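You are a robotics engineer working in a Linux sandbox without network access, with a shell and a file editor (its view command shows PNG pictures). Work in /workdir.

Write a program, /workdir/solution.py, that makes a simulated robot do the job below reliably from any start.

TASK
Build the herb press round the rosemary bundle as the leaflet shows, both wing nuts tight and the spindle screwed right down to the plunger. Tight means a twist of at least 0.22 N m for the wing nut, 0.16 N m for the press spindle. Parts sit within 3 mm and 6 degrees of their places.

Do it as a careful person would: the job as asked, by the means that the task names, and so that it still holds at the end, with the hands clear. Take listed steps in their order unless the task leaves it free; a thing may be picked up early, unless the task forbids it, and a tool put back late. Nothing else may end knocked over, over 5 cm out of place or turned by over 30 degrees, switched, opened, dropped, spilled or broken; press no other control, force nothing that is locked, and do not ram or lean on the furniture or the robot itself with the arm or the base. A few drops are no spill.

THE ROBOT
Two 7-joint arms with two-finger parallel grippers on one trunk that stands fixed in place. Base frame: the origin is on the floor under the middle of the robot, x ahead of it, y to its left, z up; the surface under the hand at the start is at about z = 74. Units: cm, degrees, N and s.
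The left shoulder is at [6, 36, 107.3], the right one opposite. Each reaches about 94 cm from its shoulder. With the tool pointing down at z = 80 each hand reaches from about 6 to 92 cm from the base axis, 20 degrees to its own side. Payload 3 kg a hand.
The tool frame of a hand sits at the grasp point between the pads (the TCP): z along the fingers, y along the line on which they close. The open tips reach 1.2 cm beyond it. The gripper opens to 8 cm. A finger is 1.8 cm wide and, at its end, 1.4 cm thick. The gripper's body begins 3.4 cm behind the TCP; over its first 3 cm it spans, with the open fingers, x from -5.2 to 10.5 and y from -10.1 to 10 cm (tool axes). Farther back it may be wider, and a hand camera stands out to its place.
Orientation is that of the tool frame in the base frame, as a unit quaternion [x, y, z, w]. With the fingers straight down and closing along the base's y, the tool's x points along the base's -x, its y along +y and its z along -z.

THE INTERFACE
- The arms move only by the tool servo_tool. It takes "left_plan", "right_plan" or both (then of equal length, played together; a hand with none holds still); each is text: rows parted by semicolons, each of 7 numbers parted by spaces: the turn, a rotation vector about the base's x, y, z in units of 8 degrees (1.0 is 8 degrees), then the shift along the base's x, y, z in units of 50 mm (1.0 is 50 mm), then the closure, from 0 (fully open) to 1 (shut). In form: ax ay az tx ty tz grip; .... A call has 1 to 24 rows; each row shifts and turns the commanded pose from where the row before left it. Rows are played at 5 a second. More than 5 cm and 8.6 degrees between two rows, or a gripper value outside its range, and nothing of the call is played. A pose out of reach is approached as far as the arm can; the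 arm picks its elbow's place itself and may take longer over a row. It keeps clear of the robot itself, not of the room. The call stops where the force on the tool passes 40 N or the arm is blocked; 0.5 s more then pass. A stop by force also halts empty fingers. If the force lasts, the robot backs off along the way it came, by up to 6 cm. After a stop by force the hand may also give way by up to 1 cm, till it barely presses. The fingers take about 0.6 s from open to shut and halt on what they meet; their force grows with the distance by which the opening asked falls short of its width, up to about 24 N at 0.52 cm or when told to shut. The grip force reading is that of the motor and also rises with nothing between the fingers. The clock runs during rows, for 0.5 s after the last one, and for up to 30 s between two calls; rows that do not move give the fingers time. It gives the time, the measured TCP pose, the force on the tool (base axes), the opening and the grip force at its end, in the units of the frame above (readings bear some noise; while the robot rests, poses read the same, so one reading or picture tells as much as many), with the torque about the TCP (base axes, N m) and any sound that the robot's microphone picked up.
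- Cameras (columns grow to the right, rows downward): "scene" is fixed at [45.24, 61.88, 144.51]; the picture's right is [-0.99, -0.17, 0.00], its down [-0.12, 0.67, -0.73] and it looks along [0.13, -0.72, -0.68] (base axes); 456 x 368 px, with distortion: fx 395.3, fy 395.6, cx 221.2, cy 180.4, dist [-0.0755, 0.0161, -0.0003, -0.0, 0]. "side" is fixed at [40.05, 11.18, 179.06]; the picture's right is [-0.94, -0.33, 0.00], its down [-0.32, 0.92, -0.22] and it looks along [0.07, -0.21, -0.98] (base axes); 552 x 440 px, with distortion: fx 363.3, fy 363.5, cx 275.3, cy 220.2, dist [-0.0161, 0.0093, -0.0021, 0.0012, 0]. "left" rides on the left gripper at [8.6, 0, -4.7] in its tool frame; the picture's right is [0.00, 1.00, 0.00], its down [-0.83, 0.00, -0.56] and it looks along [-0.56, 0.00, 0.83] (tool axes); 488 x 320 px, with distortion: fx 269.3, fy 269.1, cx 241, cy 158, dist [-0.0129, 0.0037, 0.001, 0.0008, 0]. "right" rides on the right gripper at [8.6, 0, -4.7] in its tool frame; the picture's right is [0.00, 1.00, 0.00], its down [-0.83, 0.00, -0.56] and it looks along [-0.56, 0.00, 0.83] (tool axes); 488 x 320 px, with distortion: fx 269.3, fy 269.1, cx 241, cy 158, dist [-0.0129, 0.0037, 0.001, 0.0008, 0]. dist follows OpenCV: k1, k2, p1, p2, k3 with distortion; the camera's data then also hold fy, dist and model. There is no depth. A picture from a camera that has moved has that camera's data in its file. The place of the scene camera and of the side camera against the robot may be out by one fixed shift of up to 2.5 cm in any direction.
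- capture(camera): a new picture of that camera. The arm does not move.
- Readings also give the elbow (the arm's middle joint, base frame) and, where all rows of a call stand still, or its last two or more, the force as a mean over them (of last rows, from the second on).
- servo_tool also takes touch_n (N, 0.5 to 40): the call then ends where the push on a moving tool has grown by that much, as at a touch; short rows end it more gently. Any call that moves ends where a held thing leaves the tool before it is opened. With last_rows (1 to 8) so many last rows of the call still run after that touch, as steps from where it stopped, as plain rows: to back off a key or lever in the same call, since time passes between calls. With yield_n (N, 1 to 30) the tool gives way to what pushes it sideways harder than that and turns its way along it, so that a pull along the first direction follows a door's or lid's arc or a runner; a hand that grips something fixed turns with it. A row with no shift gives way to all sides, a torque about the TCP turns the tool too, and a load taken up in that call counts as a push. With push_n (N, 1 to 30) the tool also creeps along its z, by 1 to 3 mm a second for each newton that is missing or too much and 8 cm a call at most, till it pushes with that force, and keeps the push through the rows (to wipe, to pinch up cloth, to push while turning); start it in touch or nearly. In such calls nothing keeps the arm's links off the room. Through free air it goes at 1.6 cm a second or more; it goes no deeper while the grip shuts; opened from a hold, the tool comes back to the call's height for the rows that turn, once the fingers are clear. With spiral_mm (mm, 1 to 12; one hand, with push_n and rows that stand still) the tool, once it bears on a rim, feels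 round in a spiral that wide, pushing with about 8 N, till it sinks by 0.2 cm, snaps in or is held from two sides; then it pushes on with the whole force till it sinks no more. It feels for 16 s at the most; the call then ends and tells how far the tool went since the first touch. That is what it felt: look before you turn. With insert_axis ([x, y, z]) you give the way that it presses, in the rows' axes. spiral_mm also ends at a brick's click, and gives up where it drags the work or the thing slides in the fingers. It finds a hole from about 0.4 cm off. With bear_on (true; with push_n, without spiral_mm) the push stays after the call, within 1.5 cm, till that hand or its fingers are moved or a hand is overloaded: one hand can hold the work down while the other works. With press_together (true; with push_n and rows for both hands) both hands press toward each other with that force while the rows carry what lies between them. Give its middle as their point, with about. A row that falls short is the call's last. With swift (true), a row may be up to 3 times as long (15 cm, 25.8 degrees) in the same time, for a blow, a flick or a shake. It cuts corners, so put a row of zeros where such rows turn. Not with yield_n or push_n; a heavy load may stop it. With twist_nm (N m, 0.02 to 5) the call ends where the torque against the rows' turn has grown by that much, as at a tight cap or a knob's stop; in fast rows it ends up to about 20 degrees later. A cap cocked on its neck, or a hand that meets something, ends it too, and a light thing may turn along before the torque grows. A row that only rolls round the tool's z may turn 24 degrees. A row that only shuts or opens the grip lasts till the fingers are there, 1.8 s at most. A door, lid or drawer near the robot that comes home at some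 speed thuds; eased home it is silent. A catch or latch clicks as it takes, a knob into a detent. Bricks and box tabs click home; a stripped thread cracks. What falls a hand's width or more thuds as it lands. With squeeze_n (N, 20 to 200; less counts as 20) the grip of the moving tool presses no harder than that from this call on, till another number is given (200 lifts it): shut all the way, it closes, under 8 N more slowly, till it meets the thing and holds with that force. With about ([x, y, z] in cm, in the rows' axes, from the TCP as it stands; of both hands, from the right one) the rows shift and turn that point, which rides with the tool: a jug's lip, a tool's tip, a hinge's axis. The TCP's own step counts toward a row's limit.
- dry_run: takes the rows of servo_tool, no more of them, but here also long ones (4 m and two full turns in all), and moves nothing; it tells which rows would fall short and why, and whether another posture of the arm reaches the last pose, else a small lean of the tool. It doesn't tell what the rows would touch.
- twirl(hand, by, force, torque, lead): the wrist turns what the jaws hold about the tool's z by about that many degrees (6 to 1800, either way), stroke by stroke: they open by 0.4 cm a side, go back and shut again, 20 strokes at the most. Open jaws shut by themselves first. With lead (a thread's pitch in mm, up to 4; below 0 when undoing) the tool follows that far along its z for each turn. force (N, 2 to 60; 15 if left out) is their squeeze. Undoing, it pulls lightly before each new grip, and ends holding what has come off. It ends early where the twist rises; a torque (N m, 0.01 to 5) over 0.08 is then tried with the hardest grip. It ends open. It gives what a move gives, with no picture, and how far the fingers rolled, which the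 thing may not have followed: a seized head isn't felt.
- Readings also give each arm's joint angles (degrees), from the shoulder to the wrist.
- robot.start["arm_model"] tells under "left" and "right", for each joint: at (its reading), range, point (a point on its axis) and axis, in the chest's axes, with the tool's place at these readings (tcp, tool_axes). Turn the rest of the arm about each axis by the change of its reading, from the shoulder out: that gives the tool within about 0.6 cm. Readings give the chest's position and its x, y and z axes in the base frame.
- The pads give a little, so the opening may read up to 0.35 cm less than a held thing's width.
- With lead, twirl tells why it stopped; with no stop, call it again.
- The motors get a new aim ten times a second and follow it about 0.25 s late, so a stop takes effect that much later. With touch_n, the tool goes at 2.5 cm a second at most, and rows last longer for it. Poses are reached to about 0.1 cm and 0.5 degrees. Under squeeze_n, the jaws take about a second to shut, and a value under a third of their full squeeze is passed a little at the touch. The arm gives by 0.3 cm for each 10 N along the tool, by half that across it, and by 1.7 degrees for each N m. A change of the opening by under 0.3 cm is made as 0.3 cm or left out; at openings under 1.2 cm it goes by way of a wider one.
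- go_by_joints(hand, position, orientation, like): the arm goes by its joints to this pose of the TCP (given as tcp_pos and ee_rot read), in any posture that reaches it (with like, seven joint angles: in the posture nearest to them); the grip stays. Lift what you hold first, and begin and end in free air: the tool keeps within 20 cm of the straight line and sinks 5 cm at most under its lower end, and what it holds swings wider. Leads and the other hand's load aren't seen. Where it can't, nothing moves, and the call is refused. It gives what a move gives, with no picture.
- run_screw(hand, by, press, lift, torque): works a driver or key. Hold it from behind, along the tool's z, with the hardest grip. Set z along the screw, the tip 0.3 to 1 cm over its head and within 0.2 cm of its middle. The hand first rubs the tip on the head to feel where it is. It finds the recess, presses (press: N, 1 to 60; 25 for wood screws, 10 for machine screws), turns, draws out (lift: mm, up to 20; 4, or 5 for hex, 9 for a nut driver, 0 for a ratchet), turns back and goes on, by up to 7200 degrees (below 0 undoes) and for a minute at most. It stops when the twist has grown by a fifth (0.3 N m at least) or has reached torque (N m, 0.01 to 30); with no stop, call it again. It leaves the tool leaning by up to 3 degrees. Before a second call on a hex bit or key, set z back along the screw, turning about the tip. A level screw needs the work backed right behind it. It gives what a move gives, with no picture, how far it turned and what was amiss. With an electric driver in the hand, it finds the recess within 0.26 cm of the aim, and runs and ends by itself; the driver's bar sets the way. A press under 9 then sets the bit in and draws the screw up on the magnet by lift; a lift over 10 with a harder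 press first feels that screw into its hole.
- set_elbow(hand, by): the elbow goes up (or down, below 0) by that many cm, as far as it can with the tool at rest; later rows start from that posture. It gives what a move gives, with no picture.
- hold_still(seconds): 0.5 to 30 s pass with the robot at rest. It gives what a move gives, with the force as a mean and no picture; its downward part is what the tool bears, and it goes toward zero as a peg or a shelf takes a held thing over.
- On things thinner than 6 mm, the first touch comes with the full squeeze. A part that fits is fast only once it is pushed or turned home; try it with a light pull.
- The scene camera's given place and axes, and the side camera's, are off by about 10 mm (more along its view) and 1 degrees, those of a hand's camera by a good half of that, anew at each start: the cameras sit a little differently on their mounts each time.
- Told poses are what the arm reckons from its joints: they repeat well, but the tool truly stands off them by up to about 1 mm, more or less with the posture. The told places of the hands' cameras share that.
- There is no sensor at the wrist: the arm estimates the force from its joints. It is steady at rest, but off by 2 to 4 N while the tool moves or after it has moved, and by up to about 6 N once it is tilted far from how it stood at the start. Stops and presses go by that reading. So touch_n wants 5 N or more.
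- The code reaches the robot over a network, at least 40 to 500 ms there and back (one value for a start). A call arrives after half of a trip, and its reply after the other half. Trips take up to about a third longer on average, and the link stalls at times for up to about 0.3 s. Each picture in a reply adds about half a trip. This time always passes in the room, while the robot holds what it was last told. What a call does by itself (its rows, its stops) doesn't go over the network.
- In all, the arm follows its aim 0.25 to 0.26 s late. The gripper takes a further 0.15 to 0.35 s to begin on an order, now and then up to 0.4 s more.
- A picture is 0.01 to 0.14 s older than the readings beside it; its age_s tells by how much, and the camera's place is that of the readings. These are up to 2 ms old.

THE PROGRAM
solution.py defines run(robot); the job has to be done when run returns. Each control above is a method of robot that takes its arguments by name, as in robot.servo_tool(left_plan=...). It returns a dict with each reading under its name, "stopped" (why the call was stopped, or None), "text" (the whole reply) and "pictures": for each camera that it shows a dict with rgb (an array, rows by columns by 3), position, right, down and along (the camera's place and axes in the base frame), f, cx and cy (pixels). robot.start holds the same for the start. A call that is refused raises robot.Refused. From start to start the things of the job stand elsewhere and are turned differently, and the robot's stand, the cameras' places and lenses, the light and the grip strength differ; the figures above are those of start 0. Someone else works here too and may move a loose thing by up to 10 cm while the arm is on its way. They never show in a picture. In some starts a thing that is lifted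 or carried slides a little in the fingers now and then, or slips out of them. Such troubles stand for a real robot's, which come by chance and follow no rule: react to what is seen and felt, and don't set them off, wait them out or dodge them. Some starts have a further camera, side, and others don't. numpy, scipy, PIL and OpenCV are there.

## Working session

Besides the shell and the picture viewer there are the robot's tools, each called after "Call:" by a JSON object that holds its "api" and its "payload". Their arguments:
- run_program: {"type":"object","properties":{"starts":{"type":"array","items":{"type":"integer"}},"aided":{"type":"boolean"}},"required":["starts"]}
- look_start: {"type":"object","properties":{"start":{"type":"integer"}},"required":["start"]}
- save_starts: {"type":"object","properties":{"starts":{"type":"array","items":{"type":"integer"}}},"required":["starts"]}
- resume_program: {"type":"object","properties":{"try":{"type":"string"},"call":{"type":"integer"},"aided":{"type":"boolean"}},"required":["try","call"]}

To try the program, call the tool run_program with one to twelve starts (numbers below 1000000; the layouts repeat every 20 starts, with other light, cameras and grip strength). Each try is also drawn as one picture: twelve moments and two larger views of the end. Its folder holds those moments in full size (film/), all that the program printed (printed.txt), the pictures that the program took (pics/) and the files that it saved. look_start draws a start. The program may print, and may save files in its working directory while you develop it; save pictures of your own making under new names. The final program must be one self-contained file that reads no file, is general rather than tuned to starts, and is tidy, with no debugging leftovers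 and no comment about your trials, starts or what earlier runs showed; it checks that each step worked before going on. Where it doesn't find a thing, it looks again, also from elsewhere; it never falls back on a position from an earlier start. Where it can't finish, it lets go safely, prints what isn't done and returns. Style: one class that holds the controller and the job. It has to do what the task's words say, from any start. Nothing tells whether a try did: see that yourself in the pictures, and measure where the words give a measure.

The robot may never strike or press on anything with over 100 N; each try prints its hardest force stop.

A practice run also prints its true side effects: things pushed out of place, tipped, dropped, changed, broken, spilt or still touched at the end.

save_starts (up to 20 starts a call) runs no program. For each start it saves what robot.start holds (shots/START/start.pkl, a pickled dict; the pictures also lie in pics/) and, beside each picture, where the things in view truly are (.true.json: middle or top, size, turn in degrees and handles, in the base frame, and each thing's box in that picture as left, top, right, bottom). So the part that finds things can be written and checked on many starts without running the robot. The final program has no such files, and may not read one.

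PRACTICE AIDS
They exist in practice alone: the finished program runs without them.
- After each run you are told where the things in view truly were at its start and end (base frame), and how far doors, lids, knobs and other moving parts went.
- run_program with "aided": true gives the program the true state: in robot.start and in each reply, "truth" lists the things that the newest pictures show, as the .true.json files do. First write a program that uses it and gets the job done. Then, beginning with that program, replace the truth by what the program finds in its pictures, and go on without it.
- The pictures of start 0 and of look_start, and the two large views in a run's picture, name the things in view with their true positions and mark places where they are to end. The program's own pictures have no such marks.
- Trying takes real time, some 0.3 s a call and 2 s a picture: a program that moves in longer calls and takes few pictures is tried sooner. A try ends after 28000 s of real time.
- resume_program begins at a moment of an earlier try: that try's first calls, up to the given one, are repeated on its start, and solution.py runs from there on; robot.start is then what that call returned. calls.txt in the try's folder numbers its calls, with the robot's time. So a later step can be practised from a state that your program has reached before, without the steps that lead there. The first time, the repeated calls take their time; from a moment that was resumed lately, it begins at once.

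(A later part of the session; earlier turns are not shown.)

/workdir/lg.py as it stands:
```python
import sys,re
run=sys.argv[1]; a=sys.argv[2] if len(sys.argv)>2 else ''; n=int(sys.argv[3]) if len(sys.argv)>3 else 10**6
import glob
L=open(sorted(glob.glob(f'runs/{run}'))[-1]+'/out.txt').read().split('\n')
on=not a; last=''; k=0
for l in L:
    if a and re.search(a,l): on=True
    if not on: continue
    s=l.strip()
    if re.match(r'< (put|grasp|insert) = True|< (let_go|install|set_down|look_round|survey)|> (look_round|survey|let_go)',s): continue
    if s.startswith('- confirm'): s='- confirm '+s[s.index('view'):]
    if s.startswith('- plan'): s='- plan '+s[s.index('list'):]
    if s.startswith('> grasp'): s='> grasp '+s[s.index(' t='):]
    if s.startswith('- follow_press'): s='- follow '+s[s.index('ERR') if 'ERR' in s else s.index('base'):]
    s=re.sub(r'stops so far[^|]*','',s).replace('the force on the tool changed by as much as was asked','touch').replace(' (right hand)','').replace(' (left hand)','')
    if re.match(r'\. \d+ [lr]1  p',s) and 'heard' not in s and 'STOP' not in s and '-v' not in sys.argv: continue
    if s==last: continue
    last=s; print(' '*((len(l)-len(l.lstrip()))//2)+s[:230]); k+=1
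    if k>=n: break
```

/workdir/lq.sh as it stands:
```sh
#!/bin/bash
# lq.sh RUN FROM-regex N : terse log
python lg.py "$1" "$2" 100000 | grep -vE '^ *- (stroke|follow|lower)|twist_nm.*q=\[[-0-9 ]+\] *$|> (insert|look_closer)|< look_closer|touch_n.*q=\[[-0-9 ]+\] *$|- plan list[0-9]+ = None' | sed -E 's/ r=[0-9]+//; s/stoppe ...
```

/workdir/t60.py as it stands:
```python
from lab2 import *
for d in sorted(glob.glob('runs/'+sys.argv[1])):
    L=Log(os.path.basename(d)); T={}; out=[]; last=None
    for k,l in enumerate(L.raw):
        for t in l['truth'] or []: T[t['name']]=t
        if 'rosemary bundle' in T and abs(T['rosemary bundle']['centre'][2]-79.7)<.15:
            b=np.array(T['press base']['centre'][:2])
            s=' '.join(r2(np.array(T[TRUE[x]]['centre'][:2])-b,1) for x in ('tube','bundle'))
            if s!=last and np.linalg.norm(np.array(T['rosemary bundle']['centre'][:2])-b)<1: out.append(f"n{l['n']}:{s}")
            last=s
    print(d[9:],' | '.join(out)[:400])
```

Call:
{"api": "run_program", "payload": {"starts": [302,304,305,307,309,313,315,317,300,310,314,319], "aided": true}}

```text
start 302: the program ran to its end; ended at 1348 s after 772 calls; force stops 0; side effects: none; picture: runs/032_start302/film.png
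truly, at the start (base frame, cm): press base middle [59.2, 6.9, 81.5], turned -162.0 degrees; drip pan middle [41.6, 32.2, 76.4], turned 89.0 degrees; drain disc middle [61.1, 45.4, 75.8], turned 11.0 degrees; sieve tube middle [52.5, 36.2, 77.8], turned -72.0 degrees; rosemary bundle middle [61.4, 36.2, 77.3], turned -134.0 degrees; red plunger middle [61.3, 27.1, 76.5], turned 116.0 degrees; wooden crossbar middle [44.9, -23.6, 75.7], turned 104.0 degrees; black sleeve middle [63.3, -22.2, 80.3], turned -99.0 degrees; black sleeve middle [62.2, -29.1, 80.3], turned -99.0 degrees; wing nut middle [54.5, -18.2, 75.6], turned -127.0 degrees; wing nut middle [56.0, -29.5, 75.6], turned -130.0 degrees; press spindle middle [72.4, -31.3, 75.9], turned 174.0 degrees; parts board middle [55.0, -30.0, 76.1], turned -99.0 degrees; parts board middle [51.7, 36.3, 74.4], turned -90.0 degrees; leaflet middle [87.5, 0.1, 87.3], turned -93.0 degrees
truly, at the end (base frame, cm): press base middle [59.2, 6.9, 81.5], turned -161.0 degrees; drip pan middle [59.2, 6.9, 77.2], turned 144.0 degrees; drain disc middle [59.3, 6.9, 77.0], turned -42.0 degrees; sieve tube middle [59.3, 6.9, 80.2], turned -53.0 degrees; rosemary bundle middle [59.3, 6.9, 79.7], turned -108.0 degrees; red plunger middle [59.3, 6.9, 83.9], turned 73.0 degrees; wooden crossbar middle [59.2, 6.9, 87.5], turned 18.0 degrees; black sleeve middle [66.6, 9.3, 81.1], turned -99.0 degrees; black sleeve middle [51.8, 4.4, 81.1], turned -104.0 degrees; wing nut middle [66.6, 9.4, 89.1], turned -57.0 degrees; wing nut middle [51.8, 4.4, 89.1], turned 119.0 degrees; press spindle middle [59.2, 6.9, 89.8], turned -53.0 degrees; parts board middle [51.7, 36.3, 74.4], turned -90.0 degrees; parts board middle [55.2, -30.7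, 76.1], turned -99.0 degrees; folded teal t-shirt middle [60.4, 74.6, 76.9], turned -89.0 degrees; folded grey t-shirt middle [62.1, 75.1, 74.9], turned -91.0 degrees
The press is built, with both wing nuts and the spindle tight.
t 1348.3 real 3798 MB 337

start 304: the program ran to its end; ended at 1235 s after 647 calls; force stops 0; side effects: none; picture: runs/032_start304/film.png
truly, at the start (base frame, cm): press base middle [62.2, -6.2, 81.5], turned 150.0 degrees; drip pan middle [51.2, 19.8, 76.4], turned -177.0 degrees; drain disc middle [57.3, 36.3, 75.8], turned 94.0 degrees; sieve tube middle [75.1, 29.3, 77.8], turned 31.0 degrees; rosemary bundle middle [77.6, 18.3, 77.3], turned 33.0 degrees; red plunger middle [66.4, 12.1, 76.5], turned 166.0 degrees; wooden crossbar middle [50.0, -40.0, 75.6], turned 75.0 degrees; black sleeve middle [73.7, -32.7, 80.3], turned -94.0 degrees; black sleeve middle [73.3, -39.7, 80.3], turned -94.0 degrees; wing nut middle [62.5, -29.5, 75.6], turned 64.0 degrees; wing nut middle [66.9, -43.2, 75.6], turned -151.0 degrees; press spindle middle [72.9, -52.8, 76.2], turned -155.0 degrees; parts board middle [63.2, 24.9, 74.4], turned -89.0 degrees
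truly, at the end (base frame, cm): press base middle [62.2, -6.3, 81.5], turned 150.0 degrees; drip pan middle [62.2, -6.2, 77.2], turned -160.0 degrees; drain disc middle [62.2, -6.1, 77.0], turned 79.0 degrees; sieve tube middle [62.2, -6.2, 80.2], turned 12.0 degrees; rosemary bundle middle [62.2, -6.2, 79.7], turned 26.0 degrees; red plunger middle [62.2, -6.1, 83.9], turned 176.0 degrees; wooden crossbar middle [62.3, -6.2, 87.5], turned 150.0 degrees; black sleeve middle [55.5, -2.4, 81.1], turned -89.0 degrees; black sleeve middle [68.9, -10.1, 81.1], turned -94.0 degrees; wing nut middle [68.9, -10.2, 89.1], turned 94.0 degrees; wing nut middle [55.4, -2.3, 89.1], turned 101.0 degrees; press spindle middle [62.3, -6.2, 89.8], turned 61.0 degrees; parts board middle [66.3, -41.4, 76.1], turned -96.0 degrees; folded teal t-shirt middle [70.4, 64.6, 76.9], turned -89.0 degrees; parts board middle [63.1, 24.9, 74.4], turned -90.0 degrees; folded grey t-shirt middle [72.1, 65.1, 74.9], turned -91.0 degrees
The press is built, with both wing nuts and the spindle tight.
t 1235.0 real 3581 MB 339

start 305: the program ran to its end; ended at 1122 s after 546 calls; force stops 0; side effects: none; picture: runs/032_start305/film.png
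truly, at the start (base frame, cm): press base middle [58.5, -14.3, 81.5], turned 140.0 degrees; drip pan middle [47.6, 12.4, 76.4], turned 35.0 degrees; drain disc middle [54.7, 24.3, 75.8], turned -149.0 degrees; sieve tube middle [64.5, 20.7, 77.8], turned -66.0 degrees; rosemary bundle middle [61.5, 13.8, 77.3], turned -102.0 degrees; red plunger middle [62.0, 4.2, 76.5], turned 59.0 degrees; wooden crossbar middle [47.7, -45.8, 75.7], turned 88.0 degrees; black sleeve middle [67.1, -32.7, 80.3], turned -87.0 degrees; black sleeve middle [67.5, -39.7, 80.3], turned -87.0 degrees; wing nut middle [54.7, -39.6, 75.6], turned -101.0 degrees; wing nut middle [58.1, -41.8, 75.9], turned -87.0 degrees; press spindle middle [65.9, -56.1, 76.0], turned -27.0 degrees; parts board middle [60.7, -42.1, 76.1], turned -87.0 degrees; parts board middle [58.8, 15.4, 74.4], turned -102.0 degrees; leaflet middle [91.6, -5.1, 87.3], turned -95.0 degrees
truly, at the end (base frame, cm): press base middle [58.5, -14.3, 81.5], turned 140.0 degrees; drip pan middle [58.5, -14.3, 77.2], turned 28.0 degrees; drain disc middle [58.5, -14.3, 77.0], turned -153.0 degrees; sieve tube middle [58.5, -14.2, 80.2], turned -82.0 degrees; rosemary bundle middle [58.5, -14.2, 79.7], turned -110.0 degrees; red plunger middle [58.5, -14.3, 83.9], turned 88.0 degrees; wooden crossbar middle [58.5, -14.2, 87.5], turned 140.0 degrees; black sleeve middle [52.5, -9.3, 81.1], turned -82.0 degrees; black sleeve middle [64.5, -19.3, 81.1], turned -82.0 degrees; wing nut middle [52.5, -9.3, 89.1], turned -90.0 degrees; wing nut middle [64.5, -19.3, 89.1], turned 89.0 degrees; press spindle middle [58.5, -14.2, 89.8], turned 15.0 degrees; parts board middle [60.7, -42.1, 76.1], turned -87.0 degrees; folded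 teal t-shirt middle [65.4, 59.6, 76.9], turned -89.0 degrees
The press is built, with both wing nuts and the spindle tight.
t 1122.2 real 3375 MB 292

start 307: the program ran to its end; ended at 1495 s after 761 calls; force stops 0; side effects: none; picture: runs/032_start307/film.png
truly, at the start (base frame, cm): press base middle [70.0, 1.5, 81.5], turned -156.0 degrees; drip pan middle [57.9, 27.9, 76.4], turned 33.0 degrees; drain disc middle [77.0, 35.9, 75.8], turned 119.0 degrees; sieve tube middle [83.6, 24.0, 77.8], turned 109.0 degrees; rosemary bundle middle [73.5, 24.4, 77.3], turned 87.0 degrees; red plunger middle [74.2, 18.5, 76.5], turned -91.0 degrees; wooden crossbar middle [59.4, -30.6, 75.7], turned 98.0 degrees; black sleeve middle [76.9, -16.3, 80.3], turned -84.0 degrees; black sleeve middle [77.7, -23.2, 80.3], turned -84.0 degrees; wing nut middle [65.5, -12.7, 75.6], turned -63.0 degrees; wing nut middle [68.6, -18.9, 75.6], turned 124.0 degrees; press spindle middle [76.8, -37.0, 76.4], turned 126.0 degrees; parts board middle [70.9, -25.9, 76.1], turned -84.0 degrees; parts board middle [71.3, 27.5, 74.4], turned -91.0 degrees
truly, at the end (base frame, cm): press base middle [64.8, 2.8, 81.5], turned -148.0 degrees; drip pan middle [64.8, 2.9, 77.2], turned 89.0 degrees; drain disc middle [64.8, 2.8, 77.0], turned 60.0 degrees; sieve tube middle [64.9, 2.9, 80.2], turned 141.0 degrees; rosemary bundle middle [64.8, 2.8, 79.7], turned 48.0 degrees; red plunger middle [64.8, 2.9, 83.9], turned -57.0 degrees; wooden crossbar middle [64.8, 2.8, 87.5], turned 31.0 degrees; black sleeve middle [71.4, 7.0, 81.1], turned -80.0 degrees; black sleeve middle [58.2, -1.3, 81.1], turned -84.0 degrees; wing nut middle [58.2, -1.3, 89.1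], turned 97.0 degrees; wing nut middle [71.5, 7.0, 89.1], turned 97.0 degrees; press spindle middle [64.8, 2.8, 89.8], turned -106.0 degrees; parts board middle [71.3, 27.5, 74.4], turned -91.0 degrees
The press is built, with both wing nuts and the spindle tight.
t 1494.5 real 3936 MB 418

start 309: the program ran to its end; ended at 1063 s after 566 calls; force stops 0; side effects: none; picture: runs/032_start309/film.png
truly, at the start (base frame, cm): press base middle [54.9, -4.1, 81.5], turned -156.0 degrees; drip pan middle [61.8, 15.9, 76.4], turned -178.0 degrees; drain disc middle [71.7, 31.7, 75.8], turned -24.0 degrees; sieve tube middle [66.6, 42.7, 77.5], turned -143.0 degrees; rosemary bundle middle [64.3, 26.7, 77.3], turned -88.0 degrees; red plunger middle [71.5, 22.7, 76.5], turned -168.0 degrees; wooden crossbar middle [50.6, -28.2, 75.7], turned -97.0 degrees; black sleeve middle [68.6, -23.6, 80.3], turned -92.0 degrees; black sleeve middle [68.4, -30.6, 80.3], turned -92.0 degrees; wing nut middle [57.2, -20.4, 75.6], turned 17.0 degrees; wing nut middle [61.9, -36.8, 75.6], turned -136.0 degrees; press spindle middle [68.6, -40.0, 76.4], turned -89.0 degrees; parts board middle [61.4, -32.5, 76.1], turned -92.0 degrees; parts board middle [61.3, 27.6, 74.4], turned -88.0 degrees
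truly, at the end (base frame, cm): press base middle [54.8, -4.1, 81.5], turned -156.0 degrees; drip pan middle [54.9, -4.2, 77.2], turned 123.0 degrees; drain disc middle [54.9, -4.1, 77.0], turned -44.0 degrees; sieve tube middle [54.9, -4.1, 80.2], turned -139.0 degrees; rosemary bundle middle [54.8, -4.1, 79.7], turned -103.0 degrees; red plunger middle [54.9, -4.1, 83.9], turned -151.0 degrees; wooden crossbar middle [54.9, -4.1, 87.5], turned -156.0 degrees; black sleeve middle [61.9, -0.9, 81.1], turned -72.0 degrees; black sleeve middle [47.8, -7.4, 81.1], turned -95.0 degrees; wing nut middle [61.9, -0.9, 89.1], turned -75.0 degrees; wing nut middle [47.7, -7.3, 89.1], turned -76.0 degrees; press spindle middle [54.9, -4.1, 89.8], turned 56.0 degrees; parts board middle [61.4, -32.5, 76.1], turned -92.0 degrees; parts board middle [61.3, 27.6, 74.4], turned -88.0 degrees; folded teal t-shirt middle [65.3, 69.6, 76.9], turned -89.0 degrees; folded grey t-shirt middle [67.0, 70.1, 74.9], turned -91.0 degrees
The press is built, with both wing nuts and the spindle tight.
t 1063.4 real 3308 MB 315

start 313: the program ran to its end; ended at 662 s after 358 calls; force stops 0; side effects: none; picture: runs/032_start313/film.png
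truly, at the start (base frame, cm): press base middle [55.3, 9.6, 81.5], turned -129.0 degrees; drip pan middle [50.7, 34.7, 76.4], turned -88.0 degrees; drain disc middle [52.0, 46.3, 75.8], turned -170.0 degrees; sieve tube middle [63.1, 50.5, 77.8], turned -157.0 degrees; rosemary bundle middle [69.4, 41.7, 77.3], turned -138.0 degrees; red plunger middle [68.2, 30.6, 76.5], turned -47.0 degrees; wooden crossbar middle [51.1, -20.0, 75.7], turned 83.0 degrees; black sleeve middle [65.4, -9.0, 80.3], turned -85.0 degrees; black sleeve middle [65.9, -15.9, 80.3], turned -85.0 degrees; wing nut middle [59.1, -9.2, 75.6], turned -26.0 degrees; wing nut middle [60.1, -19.5, 75.6], turned 21.0 degrees; press spindle middle [69.6, -21.6, 76.4], turned 119.0 degrees; parts board middle [59.1, -18.5, 76.1], turned -85.0 degrees; parts board middle [58.4, 41.0, 74.4], turned -88.0 degrees; leaflet middle [90.3, 3.2, 87.3], turned -85.0 degrees
truly, at the end (base frame, cm): press base middle [55.3, 9.6, 81.5], turned -129.0 degrees; drip pan middle [55.3, 9.6, 77.2], turned -174.0 degrees; drain disc middle [55.3, 9.7, 77.0], turned -132.0 degrees; sieve tube middle [55.3, 9.7, 80.2], turned 146.0 degrees; rosemary bundle middle [55.3, 9.6, 79.7], turned 171.0 degrees; red plunger middle [69.9, 30.8, 76.3], turned -74.0 degrees; wooden crossbar middle [51.1, -20.0, 75.7], turned 83.0 degrees; black sleeve middle [69.1, -12.9, 80.3], turned -101.0 degrees; black sleeve middle [65.9, -15.9, 80.3], turned -85.0 degrees; wing nut middle [59.1, -9.2, 75.6], turned -26.0 degrees; wing nut middle [60.1, -19.5, 75.6], turned 21.0 degrees; press spindle middle [69.5, -21.6, 76.4], turned 119.0 degrees; parts board middle [58.4, 41.0, 74.4], turned -88.0 degrees; parts board middle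 [59.1, -18.5, 76.1], turned -85.0 degrees
Stopped: no hand can get at the plunger.
Not fitted: plunger, sleeve, sleeve, crossbar, nut, nut, spindle.
t 661.8 real 1608 MB 433

start 315: the program ran to its end; ended at 1033 s after 535 calls; force stops 0; side effects: none; picture: runs/032_start315/film.png
truly, at the start (base frame, cm): press base middle [70.5, 7.0, 81.5], turned -127.0 degrees; drip pan middle [61.1, 42.9, 76.4], turned 44.0 degrees; drain disc middle [77.2, 45.0, 75.8], turned 176.0 degrees; sieve tube middle [84.4, 43.8, 77.8], turned -7.0 degrees; rosemary bundle middle [86.2, 36.0, 77.3], turned 174.0 degrees; red plunger middle [87.4, 25.1, 76.5], turned -139.0 degrees; wooden crossbar middle [58.9, -25.3, 75.5], turned 79.0 degrees; black sleeve middle [83.8, -13.5, 80.3], turned -97.0 degrees; black sleeve middle [83.0, -20.4, 80.3], turned -97.0 degrees; wing nut middle [71.6, -13.7, 75.6], turned -180.0 degrees; wing nut middle [66.7, -19.1, 75.6], turned 83.0 degrees; press spindle middle [75.6, -33.8, 76.2], turned -81.0 degrees; parts board middle [75.8, -21.6, 76.1], turned -97.0 degrees; parts board middle [75.9, 37.5, 74.4], turned -93.0 degrees
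truly, at the end (base frame, cm): press base middle [63.5, 8.4, 81.5], turned -123.0 degrees; drip pan middle [63.6, 8.4, 77.2], turned -51.0 degrees; drain disc middle [63.6, 8.4, 77.0], turned 132.0 degrees; sieve tube middle [63.6, 8.4, 80.2], turned -78.0 degrees; rosemary bundle middle [63.5, 8.3, 79.7], turned -170.0 degrees; red plunger middle [63.6, 8.3, 83.9], turned -113.0 degrees; wooden crossbar middle [63.6, 8.4, 87.5], turned 57.0 degrees; black sleeve middle [59.2, 1.8, 81.1], turned -89.0 degrees; black sleeve middle [67.8, 14.9, 81.1], turned -92.0 degrees; wing nut middle [59.2, 1.8, 89.1], turned 111.0 degrees; wing nut middle [67.8, 14.9, 89.1], turned 145.0 degrees; press spindle middle [63.6, 8.4, 89.8], turned 132.0 degrees; parts board middle [75.9, 37.5, 74.4], turned -93.0 degrees
The press is built, with both wing nuts and the spindle tight.
t 1032.5 real 3302 MB 309

start 317: the program ran to its end; ended at 1313 s after 659 calls; force stops 1, the hardest at 40 N; side effects: none; picture: runs/032_start317/film.png
truly, at the start (base frame, cm): press base middle [60.1, 10.7, 81.5], turned -11.0 degrees; drip pan middle [58.8, 29.8, 76.4], turned -84.0 degrees; drain disc middle [73.7, 49.7, 75.8], turned -110.0 degrees; sieve tube middle [57.2, 43.0, 77.8], turned 116.0 degrees; rosemary bundle middle [71.3, 38.7, 77.3], turned -39.0 degrees; red plunger middle [79.2, 36.0, 76.5], turned -127.0 degrees; wooden crossbar middle [55.8, -21.3, 75.7], turned -91.0 degrees; black sleeve middle [73.9, -13.7, 80.3], turned -91.0 degrees; black sleeve middle [73.8, -20.7, 80.3], turned -91.0 degrees; wing nut middle [61.5, -19.0, 75.6], turned -143.0 degrees; wing nut middle [60.9, -24.1, 75.6], turned -68.0 degrees; press spindle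 middle [62.0, -32.1, 76.4], turned 92.0 degrees; parts board middle [65.5, 40.0, 74.4], turned -84.0 degrees; parts board middle [66.8, -22.5, 76.1], turned -91.0 degrees; leaflet middle [95.9, 17.9, 87.3], turned -85.0 degrees
truly, at the end (base frame, cm): press base middle [60.1, 10.7, 81.5], turned -11.0 degrees; drip pan middle [60.0, 10.7, 77.2], turned -23.0 degrees; drain disc middle [60.0, 10.8, 77.0], turned -102.0 degrees; sieve tube middle [60.0, 10.8, 80.2], turned 91.0 degrees; rosemary bundle middle [60.1, 10.7, 79.7], turned -55.0 degrees; red plunger middle [60.0, 10.8, 83.9], turned -128.0 degrees; wooden crossbar middle [60.1, 10.8, 87.5], turned -11.0 degrees; black sleeve middle [52.5, 12.1, 81.1], turned -94.0 degrees; black sleeve middle [67.8, 9.2, 81.1], turned -93.0 degrees; wing nut middle [52.4, 12.2, 89.1], turned 122.0 degrees; wing nut middle [67.7, 9.2, 89.1], turned -77.0 degrees; press spindle middle [60.1, 10.8, 89.8], turned -115.0 degrees; parts board middle [65.5, 40.0, 74.4], turned -84.0 degrees; parts board middle [66.8, -22.5, 76.1], turned -91.0 degrees
The press is built, with both wing nuts and the spindle tight.
t 1313.2 real 3808 MB 343

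start 300: the program ran to its end; ended at 1223 s after 585 calls; force stops 1, the hardest at 40 N; side effects: none; picture: runs/032_start300/film.png
truly, at the start (base frame, cm): press base middle [67.1, -14.5, 81.5], turned 77.0 degrees; drip pan middle [47.1, 20.8, 76.4], turned -82.0 degrees; drain disc middle [72.7, 10.5, 75.8], turned 24.0 degrees; sieve tube middle [60.8, 27.9, 77.8], turned 63.0 degrees; rosemary bundle middle [69.9, 19.7, 77.3], turned 152.0 degrees; red plunger middle [63.9, 8.5, 76.5], turned -78.0 degrees; wooden crossbar middle [49.8, -44.9, 75.7], turned -86.0 degrees; black sleeve middle [67.2, -35.6, 80.3], turned -86.0 degrees; black sleeve middle [67.7, -42.6, 80.3], turned -86.0 degrees; wing nut middle [61.2, -33.8, 75.6], turned -163.0 degrees; wing nut middle [61.7, -42.4, 75.6], turned 18.0 degrees; press spindle middle [77.1, -46.2, 76.0], turned 22.0 degrees; parts board middle [60.8, -45.1, 76.1], turned -86.0 degrees; parts board middle [59.1, 16.7, 74.4], turned -78.0 degrees
truly, at the end (base frame, cm): press base middle [66.0, -12.8, 81.5], turned 75.0 degrees; drip pan middle [66.1, -12.8, 77.2], turned -98.0 degrees; drain disc middle [66.1, -12.9, 77.0], turned -22.0 degrees; sieve tube middle [66.2, -12.9, 80.2], turned 46.0 degrees; rosemary bundle middle [66.1, -12.9, 79.7], turned 159.0 degrees; red plunger middle [66.2, -12.9, 83.9], turned -119.0 degrees; wooden crossbar middle [66.0, -12.8, 87.5], turned -106.0 degrees; black sleeve middle [63.9, -20.4, 81.1], turned -98.0 degrees; black sleeve middle [68.1, -5.3, 81.1], turned -84.0 degrees; wing nut middle [68.1, -5.3, 89.1], turned -73.0 degrees; wing nut middle [64.0, -20.3, 89.1], turned -122.0 degrees; press spindle middle [66.0,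 -12.8, 89.8], turned -12.0 degrees; parts board middle [60.8, -45.1, 76.1], turned -86.0 degrees; folded teal t-shirt middle [65.3, 59.6, 76.9], turned -89.0 degrees; folded grey t-shirt middle [67.0, 60.1, 74.9], turned -91.0 degrees
The press is built, with both wing nuts and the spindle tight.
t 1222.4 real 3523 MB 315

start 310: the program ran to its end; ended at 1156 s after 628 calls; force stops 1, the hardest at 40 N; side effects: none; picture: runs/032_start310/film.png
truly, at the start (base frame, cm): press base middle [81.1, -12.3, 81.5], turned -16.0 degrees; drip pan middle [60.4, 3.5, 76.4], turned -9.0 degrees; drain disc middle [82.7, 23.8, 75.8], turned -108.0 degrees; sieve tube middle [72.2, 26.3, 77.8], turned -169.0 degrees; rosemary bundle middle [77.7, 9.7, 77.3], turned 92.0 degrees; red plunger middle [84.1, 4.2, 76.5], turned 149.0 degrees; wooden crossbar middle [65.9, -38.3, 75.7], turned -89.0 degrees; black sleeve middle [83.8, -30.1, 80.3], turned -89.0 degrees; black sleeve middle [83.9, -37.1, 80.3], turned -89.0 degrees; wing nut middle [79.1, -31.2, 75.6], turned -142.0 degrees; wing nut middle [78.3, -35.7, 75.6], turned 174.0 degrees; press spindle middle [85.4, -42.9, 76.4], turned 143.0 degrees; parts board middle [72.8, 13.5, 74.4], turned -93.0 degrees; parts board middle [76.9, -39.2, 76.1], turned -89.0 degrees
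truly, at the end (base frame, cm): press base middle [65.2, -14.1, 81.5], turned -33.0 degrees; drip pan middle [65.3, -14.1, 77.2], turned 44.0 degrees; drain disc middle [65.3, -14.1, 77.0], turned -106.0 degrees; sieve tube middle [65.4, -14.1, 80.2], turned 177.0 degrees; rosemary bundle middle [65.4, -14.0, 79.7], turned 58.0 degrees; red plunger middle [65.4, -14.1, 83.9], turned -163.0 degrees; wooden crossbar middle [65.3, -14.1, 87.5], turned -33.0 degrees; black sleeve middle [71.7, -18.4, 81.1], turned -90.0 degrees; black sleeve middle [58.7, -9.8, 81.1], turned -83.0 degrees; wing nut middle [71.7, -18.4, 89.1], turned -110.0 degrees; wing nut middle [58.7, -9.8, 89.1], turned -70.0 degrees; press spindle middle [65.3, -14.1, 89.8], turned 176.0 degrees; parts board middle [77.2, -39.3, 76.1], turned -90.0 degrees
The press is built, with both wing nuts and the spindle tight.
t 1156.0 real 3416 MB 293

start 314: the program ran to its end; ended at 1055 s after 552 calls; force stops 0; side effects: none; picture: runs/032_start314/film.png
truly, at the start (base frame, cm): press base middle [62.6, -4.4, 81.5], turned -75.0 degrees; drip pan middle [52.1, 27.4, 76.4], turned 69.0 degrees; drain disc middle [57.6, 40.7, 75.7], turned -149.0 degrees; sieve tube middle [67.0, 41.7, 77.5], turned 7.0 degrees; rosemary bundle middle [74.9, 32.2, 77.3], turned -19.0 degrees; red plunger middle [75.0, 13.5, 76.5], turned -16.0 degrees; wooden crossbar middle [59.8, -41.7, 75.7], turned -56.0 degrees; black sleeve middle [72.1, -23.5, 80.3], turned -86.0 degrees; black sleeve middle [72.6, -30.5, 80.3], turned -86.0 degrees; wing nut middle [65.8, -24.8, 75.6], turned 48.0 degrees; wing nut middle [62.0, -29.6, 75.6], turned -16.0 degrees; press spindle middle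 [73.7, -42.8, 76.4], turned 138.0 degrees; parts board middle [65.9, 26.7, 74.4], turned -90.0 degrees; parts board middle [65.7, -33.0, 76.1], turned -86.0 degrees; leaflet middle [97.0, 3.6, 87.3], turned -83.0 degrees
truly, at the end (base frame, cm): press base middle [62.3, -2.7, 81.5], turned -78.0 degrees; drip pan middle [62.2, -2.6, 77.2], turned 61.0 degrees; drain disc middle [62.2, -2.7, 77.0], turned -164.0 degrees; sieve tube middle [62.2, -2.7, 80.2], turned 6.0 degrees; rosemary bundle middle [62.2, -2.7, 79.7], turned 2.0 degrees; red plunger middle [62.2, -2.7, 83.9], turned 25.0 degrees; wooden crossbar middle [62.3, -2.8, 87.5], turned -78.0 degrees; black sleeve middle [63.9, -10.4, 81.1], turned -91.0 degrees; black sleeve middle [60.7, 5.0, 81.1], turned -88.0 degrees; wing nut middle [63.9, -10.3, 89.1], turned -102.0 degrees; wing nut middle [60.6, 4.9, 89.1], turned -71.0 degrees; press spindle middle [62.3, -2.8, 89.8], turned 116.0 degrees; parts board middle [65.7, -33.0, 76.1], turned -86.0 degrees; parts board middle [65.9, 26.7, 74.4], turned -90.0 degrees; folded teal t-shirt middle [70.4, 69.6, 76.9], turned -89.0 degrees; folded grey t-shirt middle [72.1, 70.1, 74.9], turned -91.0 degrees
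The press is built, with both wing nuts and the spindle tight.
t 1054.4 real 3326 MB 311

start 319: the program ran to its end; ended at 1263 s after 573 calls; force stops 0; side effects: none; picture: runs/032_start319/film.png
truly, at the start (base frame, cm): press base middle [69.2, 9.0, 81.5], turned 0.0 degrees; drip pan middle [62.1, 25.7, 76.4], turned -59.0 degrees; drain disc middle [50.1, 48.4, 75.8], turned 41.0 degrees; sieve tube middle [59.6, 51.4, 77.5], turned -11.0 degrees; rosemary bundle middle [66.5, 40.6, 77.3], turned -164.0 degrees; red plunger middle [76.4, 30.9, 76.5], turned 42.0 degrees; wooden crossbar middle [50.5, -11.4, 75.7], turned -117.0 degrees; black sleeve middle [72.4, -12.2, 80.3], turned -90.0 degrees; black sleeve middle [72.4, -19.2, 80.3], turned -90.0 degrees; wing nut middle [62.0, -6.4, 74.8], turned -145.0 degrees; wing nut middle [60.1, -22.8, 75.6], turned -2.0 degrees; press spindle middle [64.5, -34.7, 75.9], turned -25.0 degrees; parts board middle [65.4, -21.2, 76.1], turned -90.0 degrees; parts board middle [64.7, 36.3, 74.4], turned -91.0 degrees
truly, at the end (base frame, cm): press base middle [60.7, 8.1, 81.5], turned 18.0 degrees; drip pan middle [60.7, 8.1, 77.2], turned -1.0 degrees; drain disc middle [60.7, 8.2, 77.0], turned 11.0 degrees; sieve tube middle [60.8, 8.2, 80.2], turned -23.0 degrees; rosemary bundle middle [60.8, 8.2, 79.7], turned -145.0 degrees; red plunger middle [60.8, 8.2, 83.9], turned 40.0 degrees; wooden crossbar middle [60.7, 8.1, 87.5], turned -161.0 degrees; black sleeve middle [68.1, 10.6, 81.1], turned -83.0 degrees; black sleeve middle [53.3, 5.6, 81.1], turned -92.0 degrees; wing nut middle [68.1, 10.6, 89.1], turned 94.0 degrees; wing nut middle [53.3, 5.6, 89.1], turned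 -93.0 degrees; press spindle middle [60.7, 8.1, 89.8], turned -72.0 degrees; parts board middle [64.7, 36.3, 74.4], turned -91.0 degrees; parts board middle [65.5, -21.1, 76.1], turned -90.0 degrees
The press is built, with both wing nuts and the spindle tight.
t 1262.3 real 3472 MB 319
```

```bash
cd /workdir; python an.py '032_*' | cut -c1-330; python t60.py '032_*' | cut -c1-250
```

```text
032_start300 
  base: g FORCE35 el 
  bundle t214 n102: g >tube g F g- F 
  sleeve t389 n197: MISS(spindle) g >base F(spindle) 
  nut t470 n242: F g >board g SLIP277 F el g >block g >base screw+ F 
  nut t766 n384: F g >board g >block g >base screw+ F 
  spindle t1042 n510: g >crossbar g screw+ F 
  end 1222.4 real 3523 []
032_start302 
  pan t37 n27: F el el el g >base SLIP48 p- F g >base 
  tube t192 n105: el g >disc 
  bundle t220 n125: F g >tube 
  nut t396 n235: F el el g >block el g >base el screw+ F el 
  nut t600 n346: F g >block el SLIP366 p- F el el g m- sd >board m- i- m- i- m- i- m- i- p- >board m- i- m- i- m- i- m- i- p- >board m- i- SLIP479 p- F el el el g >board c- F el el g SLIP538 F el el g >board el g >block el g >base el screw+ F el el 
  spindle t1138 n677: g >crossbar el i- c- c- g screw+ F el 
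  end 1348.3 real 3798 []
032_start304 
  pan t35 n27: g >base MISS(nut) F(nut) el 
  tube t148 n76: g SLIP84 F g >disc 
  sleeve t262 n153: g >base el 
  nut t367 n215: g SLIP224 F g >block el SLIP244 p- F g >base screw+ F 
  nut t590 n333: F g MISS(spindle) >block F(spindle) g >base screw+ F 
  spindle t811 n445: g >block MISS(spindle) c- F g >crossbar i- i- heard:thud,512 MISS(spindle) c- F ROOM F g >crossbar i- c- i- c- g screw+ F 
  end 1235.0 real 3581 []
032_start305 
  bundle t174 n86: F el g >tube el 
  plunger t241 n120: g >tube el 
  sleeve t274 n140: g >base el 
  sleeve t312 n161: g >base el 
  nut t383 n201: F el MISS(spindle) g sd >board c- F(spindle) F g >base screw+ F 
  nut t663 n334: F g >block g >base screw+ F 
  spindle t890 n440: g sd >board g >crossbar i- g screw+ F 
  end 1122.2 real 3375 []
032_start307 
  base: el g el 
  tube t174 n84: F g >disc 
  bundle t214 n109: F g >tube SLIP126 p- F g >tube 
  crossbar t434 n230: g >base el 
  nut t465 n250: F g- F g sd >board el c- F g >base screw+ F 
  nut t720 n379: F g >board g >crossbar SLIP419 p- F WIDE el g >board el g >crossbar SLIP525 p- F g >block el g >base screw+ F 
  spindle t1246 n643: g sd >board g >crossbar i- c- g screw+ F 
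  end 1494.5 real 3936 []
032_start309 
  pan t36 n27: g >base el 
  bundle t163 n87: g >tube SLIP98 p- F g >tube el 
  sleeve t286 n162: g MISS(spindle) >base F(spindle) MISS(nut) F(nut) el 
  sleeve t352 n197: F g SLIP211 F g >base 
  nut t451 n256: g >block g >base screw+ F 
  nut t641 n353: F el g >block el g >base screw+ F 
  spindle t861 n465: g sd >board g >crossbar g screw+ F 
  end 1063.4 real 3308 []
032_start310 
  base: g g el 
  pan t130 n60: F g >base 
  disc t170 n85: g >pan MISS(crossbar) F(crossbar) 
  tube t221 n113: F g >disc 
  bundle t264 n139: F g >tube el 
  sleeve t388 n213: MISS(spindle) g >base F(spindle) 
  nut t460 n258: F g >board g >block el g >base screw+ F 
  nut t710 n396: F FORCE410 g >board c- F g >block g >base screw+ F 
  spindle t959 n528: g >board c- F g >crossbar g screw+ F el 
  end 1156.0 real 3416 []
032_start313 
  base: F(bundle) el 
  disc t118 n54: el g >pan 
  tube t150 n74: F g >disc SLIP91 p- F MISS(plunger) WIDE g >disc F(plunger) 
  plunger t402 n213: g >tube el SLIP225 p- F el ROOM F ROOM g sd >board F ROOM g sd >board F ROOM g sd >board F el ROOM el g sd >board F el ROOM 
  RuntimeError: no hand can get at the plunger 
  end 661.8 real 1608 ['plunger', 'sleeve', 'sleeve', 'crossbar', 'nut', 'nut', 'spindle']
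032_start314 
  base: el g el 
  nut t369 n207: F g >block el g >base screw+ F 
  nut t590 n324: F g >block g >base screw+ F 
  spindle t807 n431: F g sd >board c- F g >crossbar g screw+ F 
  end 1054.4 real 3326 []
032_start315 
  base: g el 
  sleeve t305 n167: el g >base 
  nut t368 n207: F g >board el g >block g >base screw+ F 
  nut t615 n335: F g >crossbar g >base screw+ F 
  spindle t832 n442: F g >crossbar g screw+ F el 
  end 1032.5 real 3302 []
032_start317 
  pan t41 n27: el g >base 
  bundle t168 n87: F g >tube g F g- F el g- F 
  plunger t303 n165: MISS(plunger) c- g- F g >tube 
  nut t488 n266: F MISS(spindle) g- F(spindle) F el g >board c- F g >block g >base screw+ F 
  nut t846 n444: F FORCE457 g >block g >base screw+ F 
  spindle t1109 n570: g >crossbar g screw+ F 
  end 1313.2 real 3808 []
032_start319 
  base: el g el g 
  pan t152 n60: g >base el 
  nut t469 n222: F g >board el g >block g >base screw+ F 
  nut t740 n348: F g- F g sd >board c- F g >block g >base screw+ F 
  spindle t1061 n489: F g >crossbar g screw+ F 
  end 1262.3 real 3472 []
start300 n121:[-0.1 -0.2] [-0.2 -0.2] | n139:[0.1 0.0] [-0.1 -0.1] | n154:[0.1 -0.2] [0.0 -0.1] | n380:[0.1 -0.2] [0.0 -0.2] | n506:[0.3 -0.1] [0.1 -0.1] | n535:[0.2 -0.1] [0.1 -0.1]
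start302 n150:[0.1 0.0] [0.1 0.0] | n341:[0.2 0.0] [0.2 0.1] | n672:[0.1 0.0] [0.1 0.0]
start304 n128:[0.0 0.1] [0.0 0.0] | n329:[0.0 0.0] [0.0 0.0] | n441:[0.0 0.1] [0.0 0.1]
start305 n112:[0.0 0.1] [0.1 0.1] | n436:[0.1 0.1] [0.1 0.1] | n484:[0.0 0.1] [0.0 0.1]
start307 n164:[0.1 0.1] [0.0 0.0] | n375:[0.1 0.0] [0.0 0.0] | n696:[0.1 0.1] [0.0 0.0]
start309 n136:[0.0 0.0] [0.0 0.0] | n349:[0.1 -0.1] [0.0 0.0] | n461:[0.1 0.0] [0.0 0.0]
start310 n164:[0.1 0.0] [0.1 0.1] | n524:[0.2 0.0] [0.2 0.1]
start313 n207:[0.0 0.1] [0.0 0.0]
start314 n122:[0.0 0.0] [0.0 0.0] | n320:[0.0 0.0] [-0.1 0.0] | n485:[-0.1 0.0] [-0.1 0.0]
start315 n121:[0.1 0.0] [0.0 -0.1] | n331:[0.1 0.0] [0.0 0.0] | n438:[0.1 0.0] [0.0 -0.1]
start317 n112:[0.1 0.1] [0.2 0.2] | n129:[0.0 -0.1] [0.0 0.0] | n144:[0.1 0.0] [0.0 0.0] | n161:[-0.1 0.1] [0.0 0.1] | n440:[-0.1 0.2] [0.0 0.1] | n566:[-0.1 0.1] [0.0 0.0]
start319 n137:[0.0 0.1] [0.1 0.0] | n344:[0.1 0.1] [0.1 0.1]
```

```bash
cd /workdir; ./lq.sh 032_start313 '> install plunger' 70 220 | grep -vE 'look_round|elbow'
```

```text
> install plunger [68.24 30.70 76.42] tilt 0.0 sc 1.00 ERR [0.04 0.10 -0.08] ttilt 0 yaw -173/-47 on tube [0.0 0.0 5.0] t=402.2 n=213
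 - plan list107 = way(l [68.2 30.7 77.3] lean 0 roll -18 str 54 glean 0 at [0.0 0.0 2.6] cost 0.1)
 > grasp  t=402.2 n=215
  - confirm view84 = True plunger [68.25 30.71 76.41] tilt 0.0 sc 1.00 ERR [0.05 0.11 -0.09] ttilt 0 yaw -172/-47 rate 1.08
  . 220 l1 {'squeeze_n': 200} p=[68.27, 30.64, 77.35] F=[-0.3, 1.3, 0.3] M=0.16 w=1.76 g=40.4 q=[33 106 -40 39 -38]
 - measure_load view85 = True plunger [68.24 30.71 82.46] tilt 0.1 sc 1.00 ERR [0.04 0.01 -0.04] ttilt 0 yaw -173/-47 held [0.00 0.00 2.60] ax [-0.00 0.00 -1.00] 1.16 []
 > put on tube [0.0 0.0 5.0] t=418.5 n=222
  . 225 l13  p=[64.33, 24.27, 94.31] F=[0.9, 0.8, -0.2] M=0.02 w=0.0 g=30.7 q=[32 116 -14 48 -53] STOP heard: thud | the held thing left the tool
 < put = False
 > find plunger [64.37 24.22 93.43] tilt 0.2 sc 0.00 ERR [-5.53 -6.58 17.13] ttilt 115 yaw -179/-74 t=422.3 n=226
 < find = True plunger [69.89 30.91 76.31] tilt 114.6 sc 1.00 ERR [-0.01 0.11 0.01] ttilt 115 yaw -76/-74
 > make_room plunger [69.89 30.91 76.31] tilt 114.6 sc 1.00 ERR [-0.01 0.11 0.01] ttilt 115 yaw -76/-74 t=459.0 n=245
 < make_room = None
 > find plunger [69.89 30.91 76.31] tilt 114.6 sc 0.00 ERR [-0.01 0.11 0.01] ttilt 115 yaw -76/-74 t=459.0 n=245
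 < find = True plunger [69.92 30.94 76.30] tilt 115.6 sc 1.00 ERR [0.02 0.14 -0.00] ttilt 115 yaw -78/-74
 > make_room plunger [69.92 30.94 76.30] tilt 115.6 sc 1.00 ERR [0.02 0.14 -0.00] ttilt 115 yaw -78/-74 t=471.7 n=251
  - plan list165 = way(l [65.4 -9.0 83.9] lean 0 roll -6 str 66 glean 0 at [0.0 0.0 9.2] cost 0.6)
  > grasp  t=471.7 n=252
   - confirm view99 = True sleeve [65.44 -8.96 80.18] tilt 0.0 sc 1.15 ERR [0.04 0.04 -0.12] ttilt 0 yaw 8/-85 rate 1.21
   . 257 l1 {'squeeze_n': 200} p=[65.46, -8.97, 83.95] F=[-1.0, 1.2, 4.2] M=-0.02 w=1.85 g=39.8 q=[21 74 -20 55 -50]
  - measure_load view100 = True sleeve [65.43 -8.97 86.24] tilt 0.2 sc 1.15 ERR [0.13 -0.07 -0.06] ttilt 0 yaw 8/-85 held [-0.00 -0.00 9.20] ax [-0.00 -0.00 -1.00] 1.35 [0.69]
  > set_down t=488.1 n=259
   > put on right board [-5.0 10.5 0.8] t=488.1 n=259
    - measure_load view101 = True sleeve [69.32 -12.67 83.11] tilt 0.2 sc 1.15 ERR [0.02 -0.07 0.01] ttilt 0 yaw -7/-100 held [-0.00 -0.00 9.20] ax [-0.00 -0.00 -1.00] 1.33 [0.74]
    - confirm view102 = True sleeve [69.34 -12.46 80.30] tilt 0.0 sc 1.15 ERR [0.04 0.04 -0.00] ttilt 0 yaw -7/-100 rate 1.14
 < make_room = None
 > find plunger [69.92 30.94 76.30] tilt 115.6 sc 0.00 ERR [0.02 0.14 -0.00] ttilt 115 yaw -78/-74 t=499.2 n=269
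 < find = True plunger [69.94 30.95 76.28] tilt 115.6 sc 1.00 ERR [0.04 0.15 -0.02] ttilt 115 yaw -82/-74
 > make_room plunger [69.94 30.95 76.28] tilt 115.6 sc 1.00 ERR [0.04 0.15 -0.02] ttilt 115 yaw -82/-74 t=509.8 n=275
  - plan list100 = way(r [69.3 -12.5 84.0] lean 0 roll -13 str 59 glean 0 at [0.0 0.0 9.2] cost 0.6)
  > grasp  t=517.0 n=277
   - confirm view106 = True sleeve [69.26 -12.56 80.30] tilt 0.0 sc 1.00 ERR [-0.04 -0.06 -0.00] ttilt 0 yaw -7/-100 rate 1.35
   . 282 r1 {'squeeze_n': 200} p=[69.31, -12.51, 84.06] F=[0.3, -0.6, -0.3] M=0.12 w=1.82 g=39.8 q=[30 96 -28 48 -16]
  - measure_load view107 = True sleeve [69.26 -12.52 86.30] tilt 0.1 sc 1.00 ERR [-0.04 -0.02 0.00] ttilt 0 yaw -8/-100 held [-0.00 -0.00 9.20] ax [-0.00 0.00 -1.00] 1.31 [0.91]
  > set_down t=530.4 n=284
   > put on right board [-5.0 10.5 0.8] t=530.4 n=284
    - measure_load view108 = True sleeve [69.07 -12.84 83.08] tilt 0.2 sc 1.00 ERR [-0.03 -0.04 -0.02] ttilt 0 yaw -7/-100 held [-0.00 -0.00 9.20] ax [-0.00 0.00 -1.00] 1.01 [0.99]
    - confirm view109 = True sleeve [69.13 -12.98 80.30] tilt 0.0 sc 1.00 ERR [-0.07 -0.08 -0.00] ttilt 0 yaw -7/-101 rate 1.38
 < make_room = None
 > find plunger [69.94 30.95 76.28] tilt 115.6 sc 0.00 ERR [0.04 0.15 -0.02] ttilt 115 yaw -82/-74 t=542.5 n=294
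 < find = True plunger [69.94 30.95 76.31] tilt 115.5 sc 1.00 ERR [0.04 0.15 0.01] ttilt 115 yaw -86/-74
 > make_room plunger [69.94 30.95 76.31] tilt 115.5 sc 1.00 ERR [0.04 0.15 0.01] ttilt 115 yaw -86/-74 t=558.2 n=301
  - plan list90 = way(r [69.1 -13.0 84.0] lean 0 roll -27 str 58 glean 0 at [0.0 0.0 9.2] cost 0.7)
  > grasp  t=564.3 n=303
   - confirm view113 = True sleeve [69.08 -12.95 80.30] tilt 0.0 sc 1.00 ERR [-0.12 -0.05 -0.00] ttilt 0 yaw -6/-101 rate 1.33
   . 308 r1 {'squeeze_n': 200} p=[69.15, -12.9, 84.07] F=[-0.3, 0.2, 0.1] M=0.1 w=1.89 g=39.9 q=[30 97 -28 47 -2]
  - measure_load view114 = True sleeve [69.08 -12.98 86.34] tilt 0.2 sc 1.00 ERR [-0.12 -0.08 0.04] ttilt 0 yaw -6/-101 held [0.00 0.00 9.20] ax [-0.00 0.00 -1.00] 1.29 [0.95]
  > set_down t=577.6 n=310
   > put on right board [-5.0 10.5 0.8] t=577.6 n=310
    - measure_load view115 = True sleeve [69.05 -12.74 83.11] tilt 0.4 sc 1.00 ERR [-0.15 -0.14 0.01] ttilt 1 yaw -6/-101 held [0.00 0.00 9.20] ax [-0.00 0.00 -1.00] 1.01 [1.03]
    - confirm view116 = True sleeve [69.10 -12.93 80.30] tilt 0.0 sc 1.00 ERR [-0.10 -0.03 -0.00] ttilt 0 yaw -6/-101 rate 1.35
 < make_room = None
 > find plunger [69.94 30.95 76.31] tilt 115.5 sc 0.00 ERR [0.04 0.15 0.01] ttilt 115 yaw -86/-74 t=589.1 n=320
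 < find = True plunger [69.95 30.94 76.29] tilt 115.6 sc 1.00 ERR [0.05 0.14 -0.01] ttilt 115 yaw -86/-74
 > make_room plunger [69.95 30.94 76.29] tilt 115.6 sc 1.00 ERR [0.05 0.14 -0.01] ttilt 115 yaw -86/-74 t=605.6 n=328
  - plan list90 = way(r [69.1 -12.9 84.0] lean 0 roll -26 str 58 glean 0 at [0.0 0.0 9.2] cost 0.7)
  > grasp  t=613.4 n=331
   - confirm view120 = True sleeve [69.10 -12.91 80.30] tilt 0.0 sc 1.00 ERR [-0.10 -0.01 -0.00] ttilt 0 yaw -6/-101 rate 1.35
   . 336 r1 {'squeeze_n': 200} p=[69.15, -12.89, 83.98] F=[0.7, -1.1, -0.1] M=0.27 w=1.89 g=40.2 q=[31 97 -29 47 -2]
  - measure_load view121 = True sleeve [69.07 -12.87 86.22] tilt 0.2 sc 1.00 ERR [-0.03 -0.07 -0.08] ttilt 0 yaw -6/-101 held [-0.00 -0.00 9.20] ax [0.00 0.00 -1.00] 1.31 [0.94]
  > set_down t=627.0 n=338
   > put on right board [-5.0 10.5 0.8] t=627.0 n=338
    - measure_load view122 = True sleeve [69.14 -12.88 83.16] tilt 0.2 sc 1.00 ERR [-0.06 -0.08 -0.04] ttilt 0 yaw -6/-101 held [-0.00 -0.00 9.20] ax [0.00 0.00 -1.00] 1.01 [1.01]
    - confirm view123 = True sleeve [69.02 -12.92 80.30] tilt 0.0 sc 1.00 ERR [-0.08 -0.02 -0.00] ttilt 0 yaw -6/-101 rate 1.36
 < make_room = None
 > find plunger [69.95 30.94 76.29] tilt 115.6 sc 0.00 ERR [0.05 0.14 -0.01] ttilt 115 yaw -86/-74 t=638.9 n=348
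```

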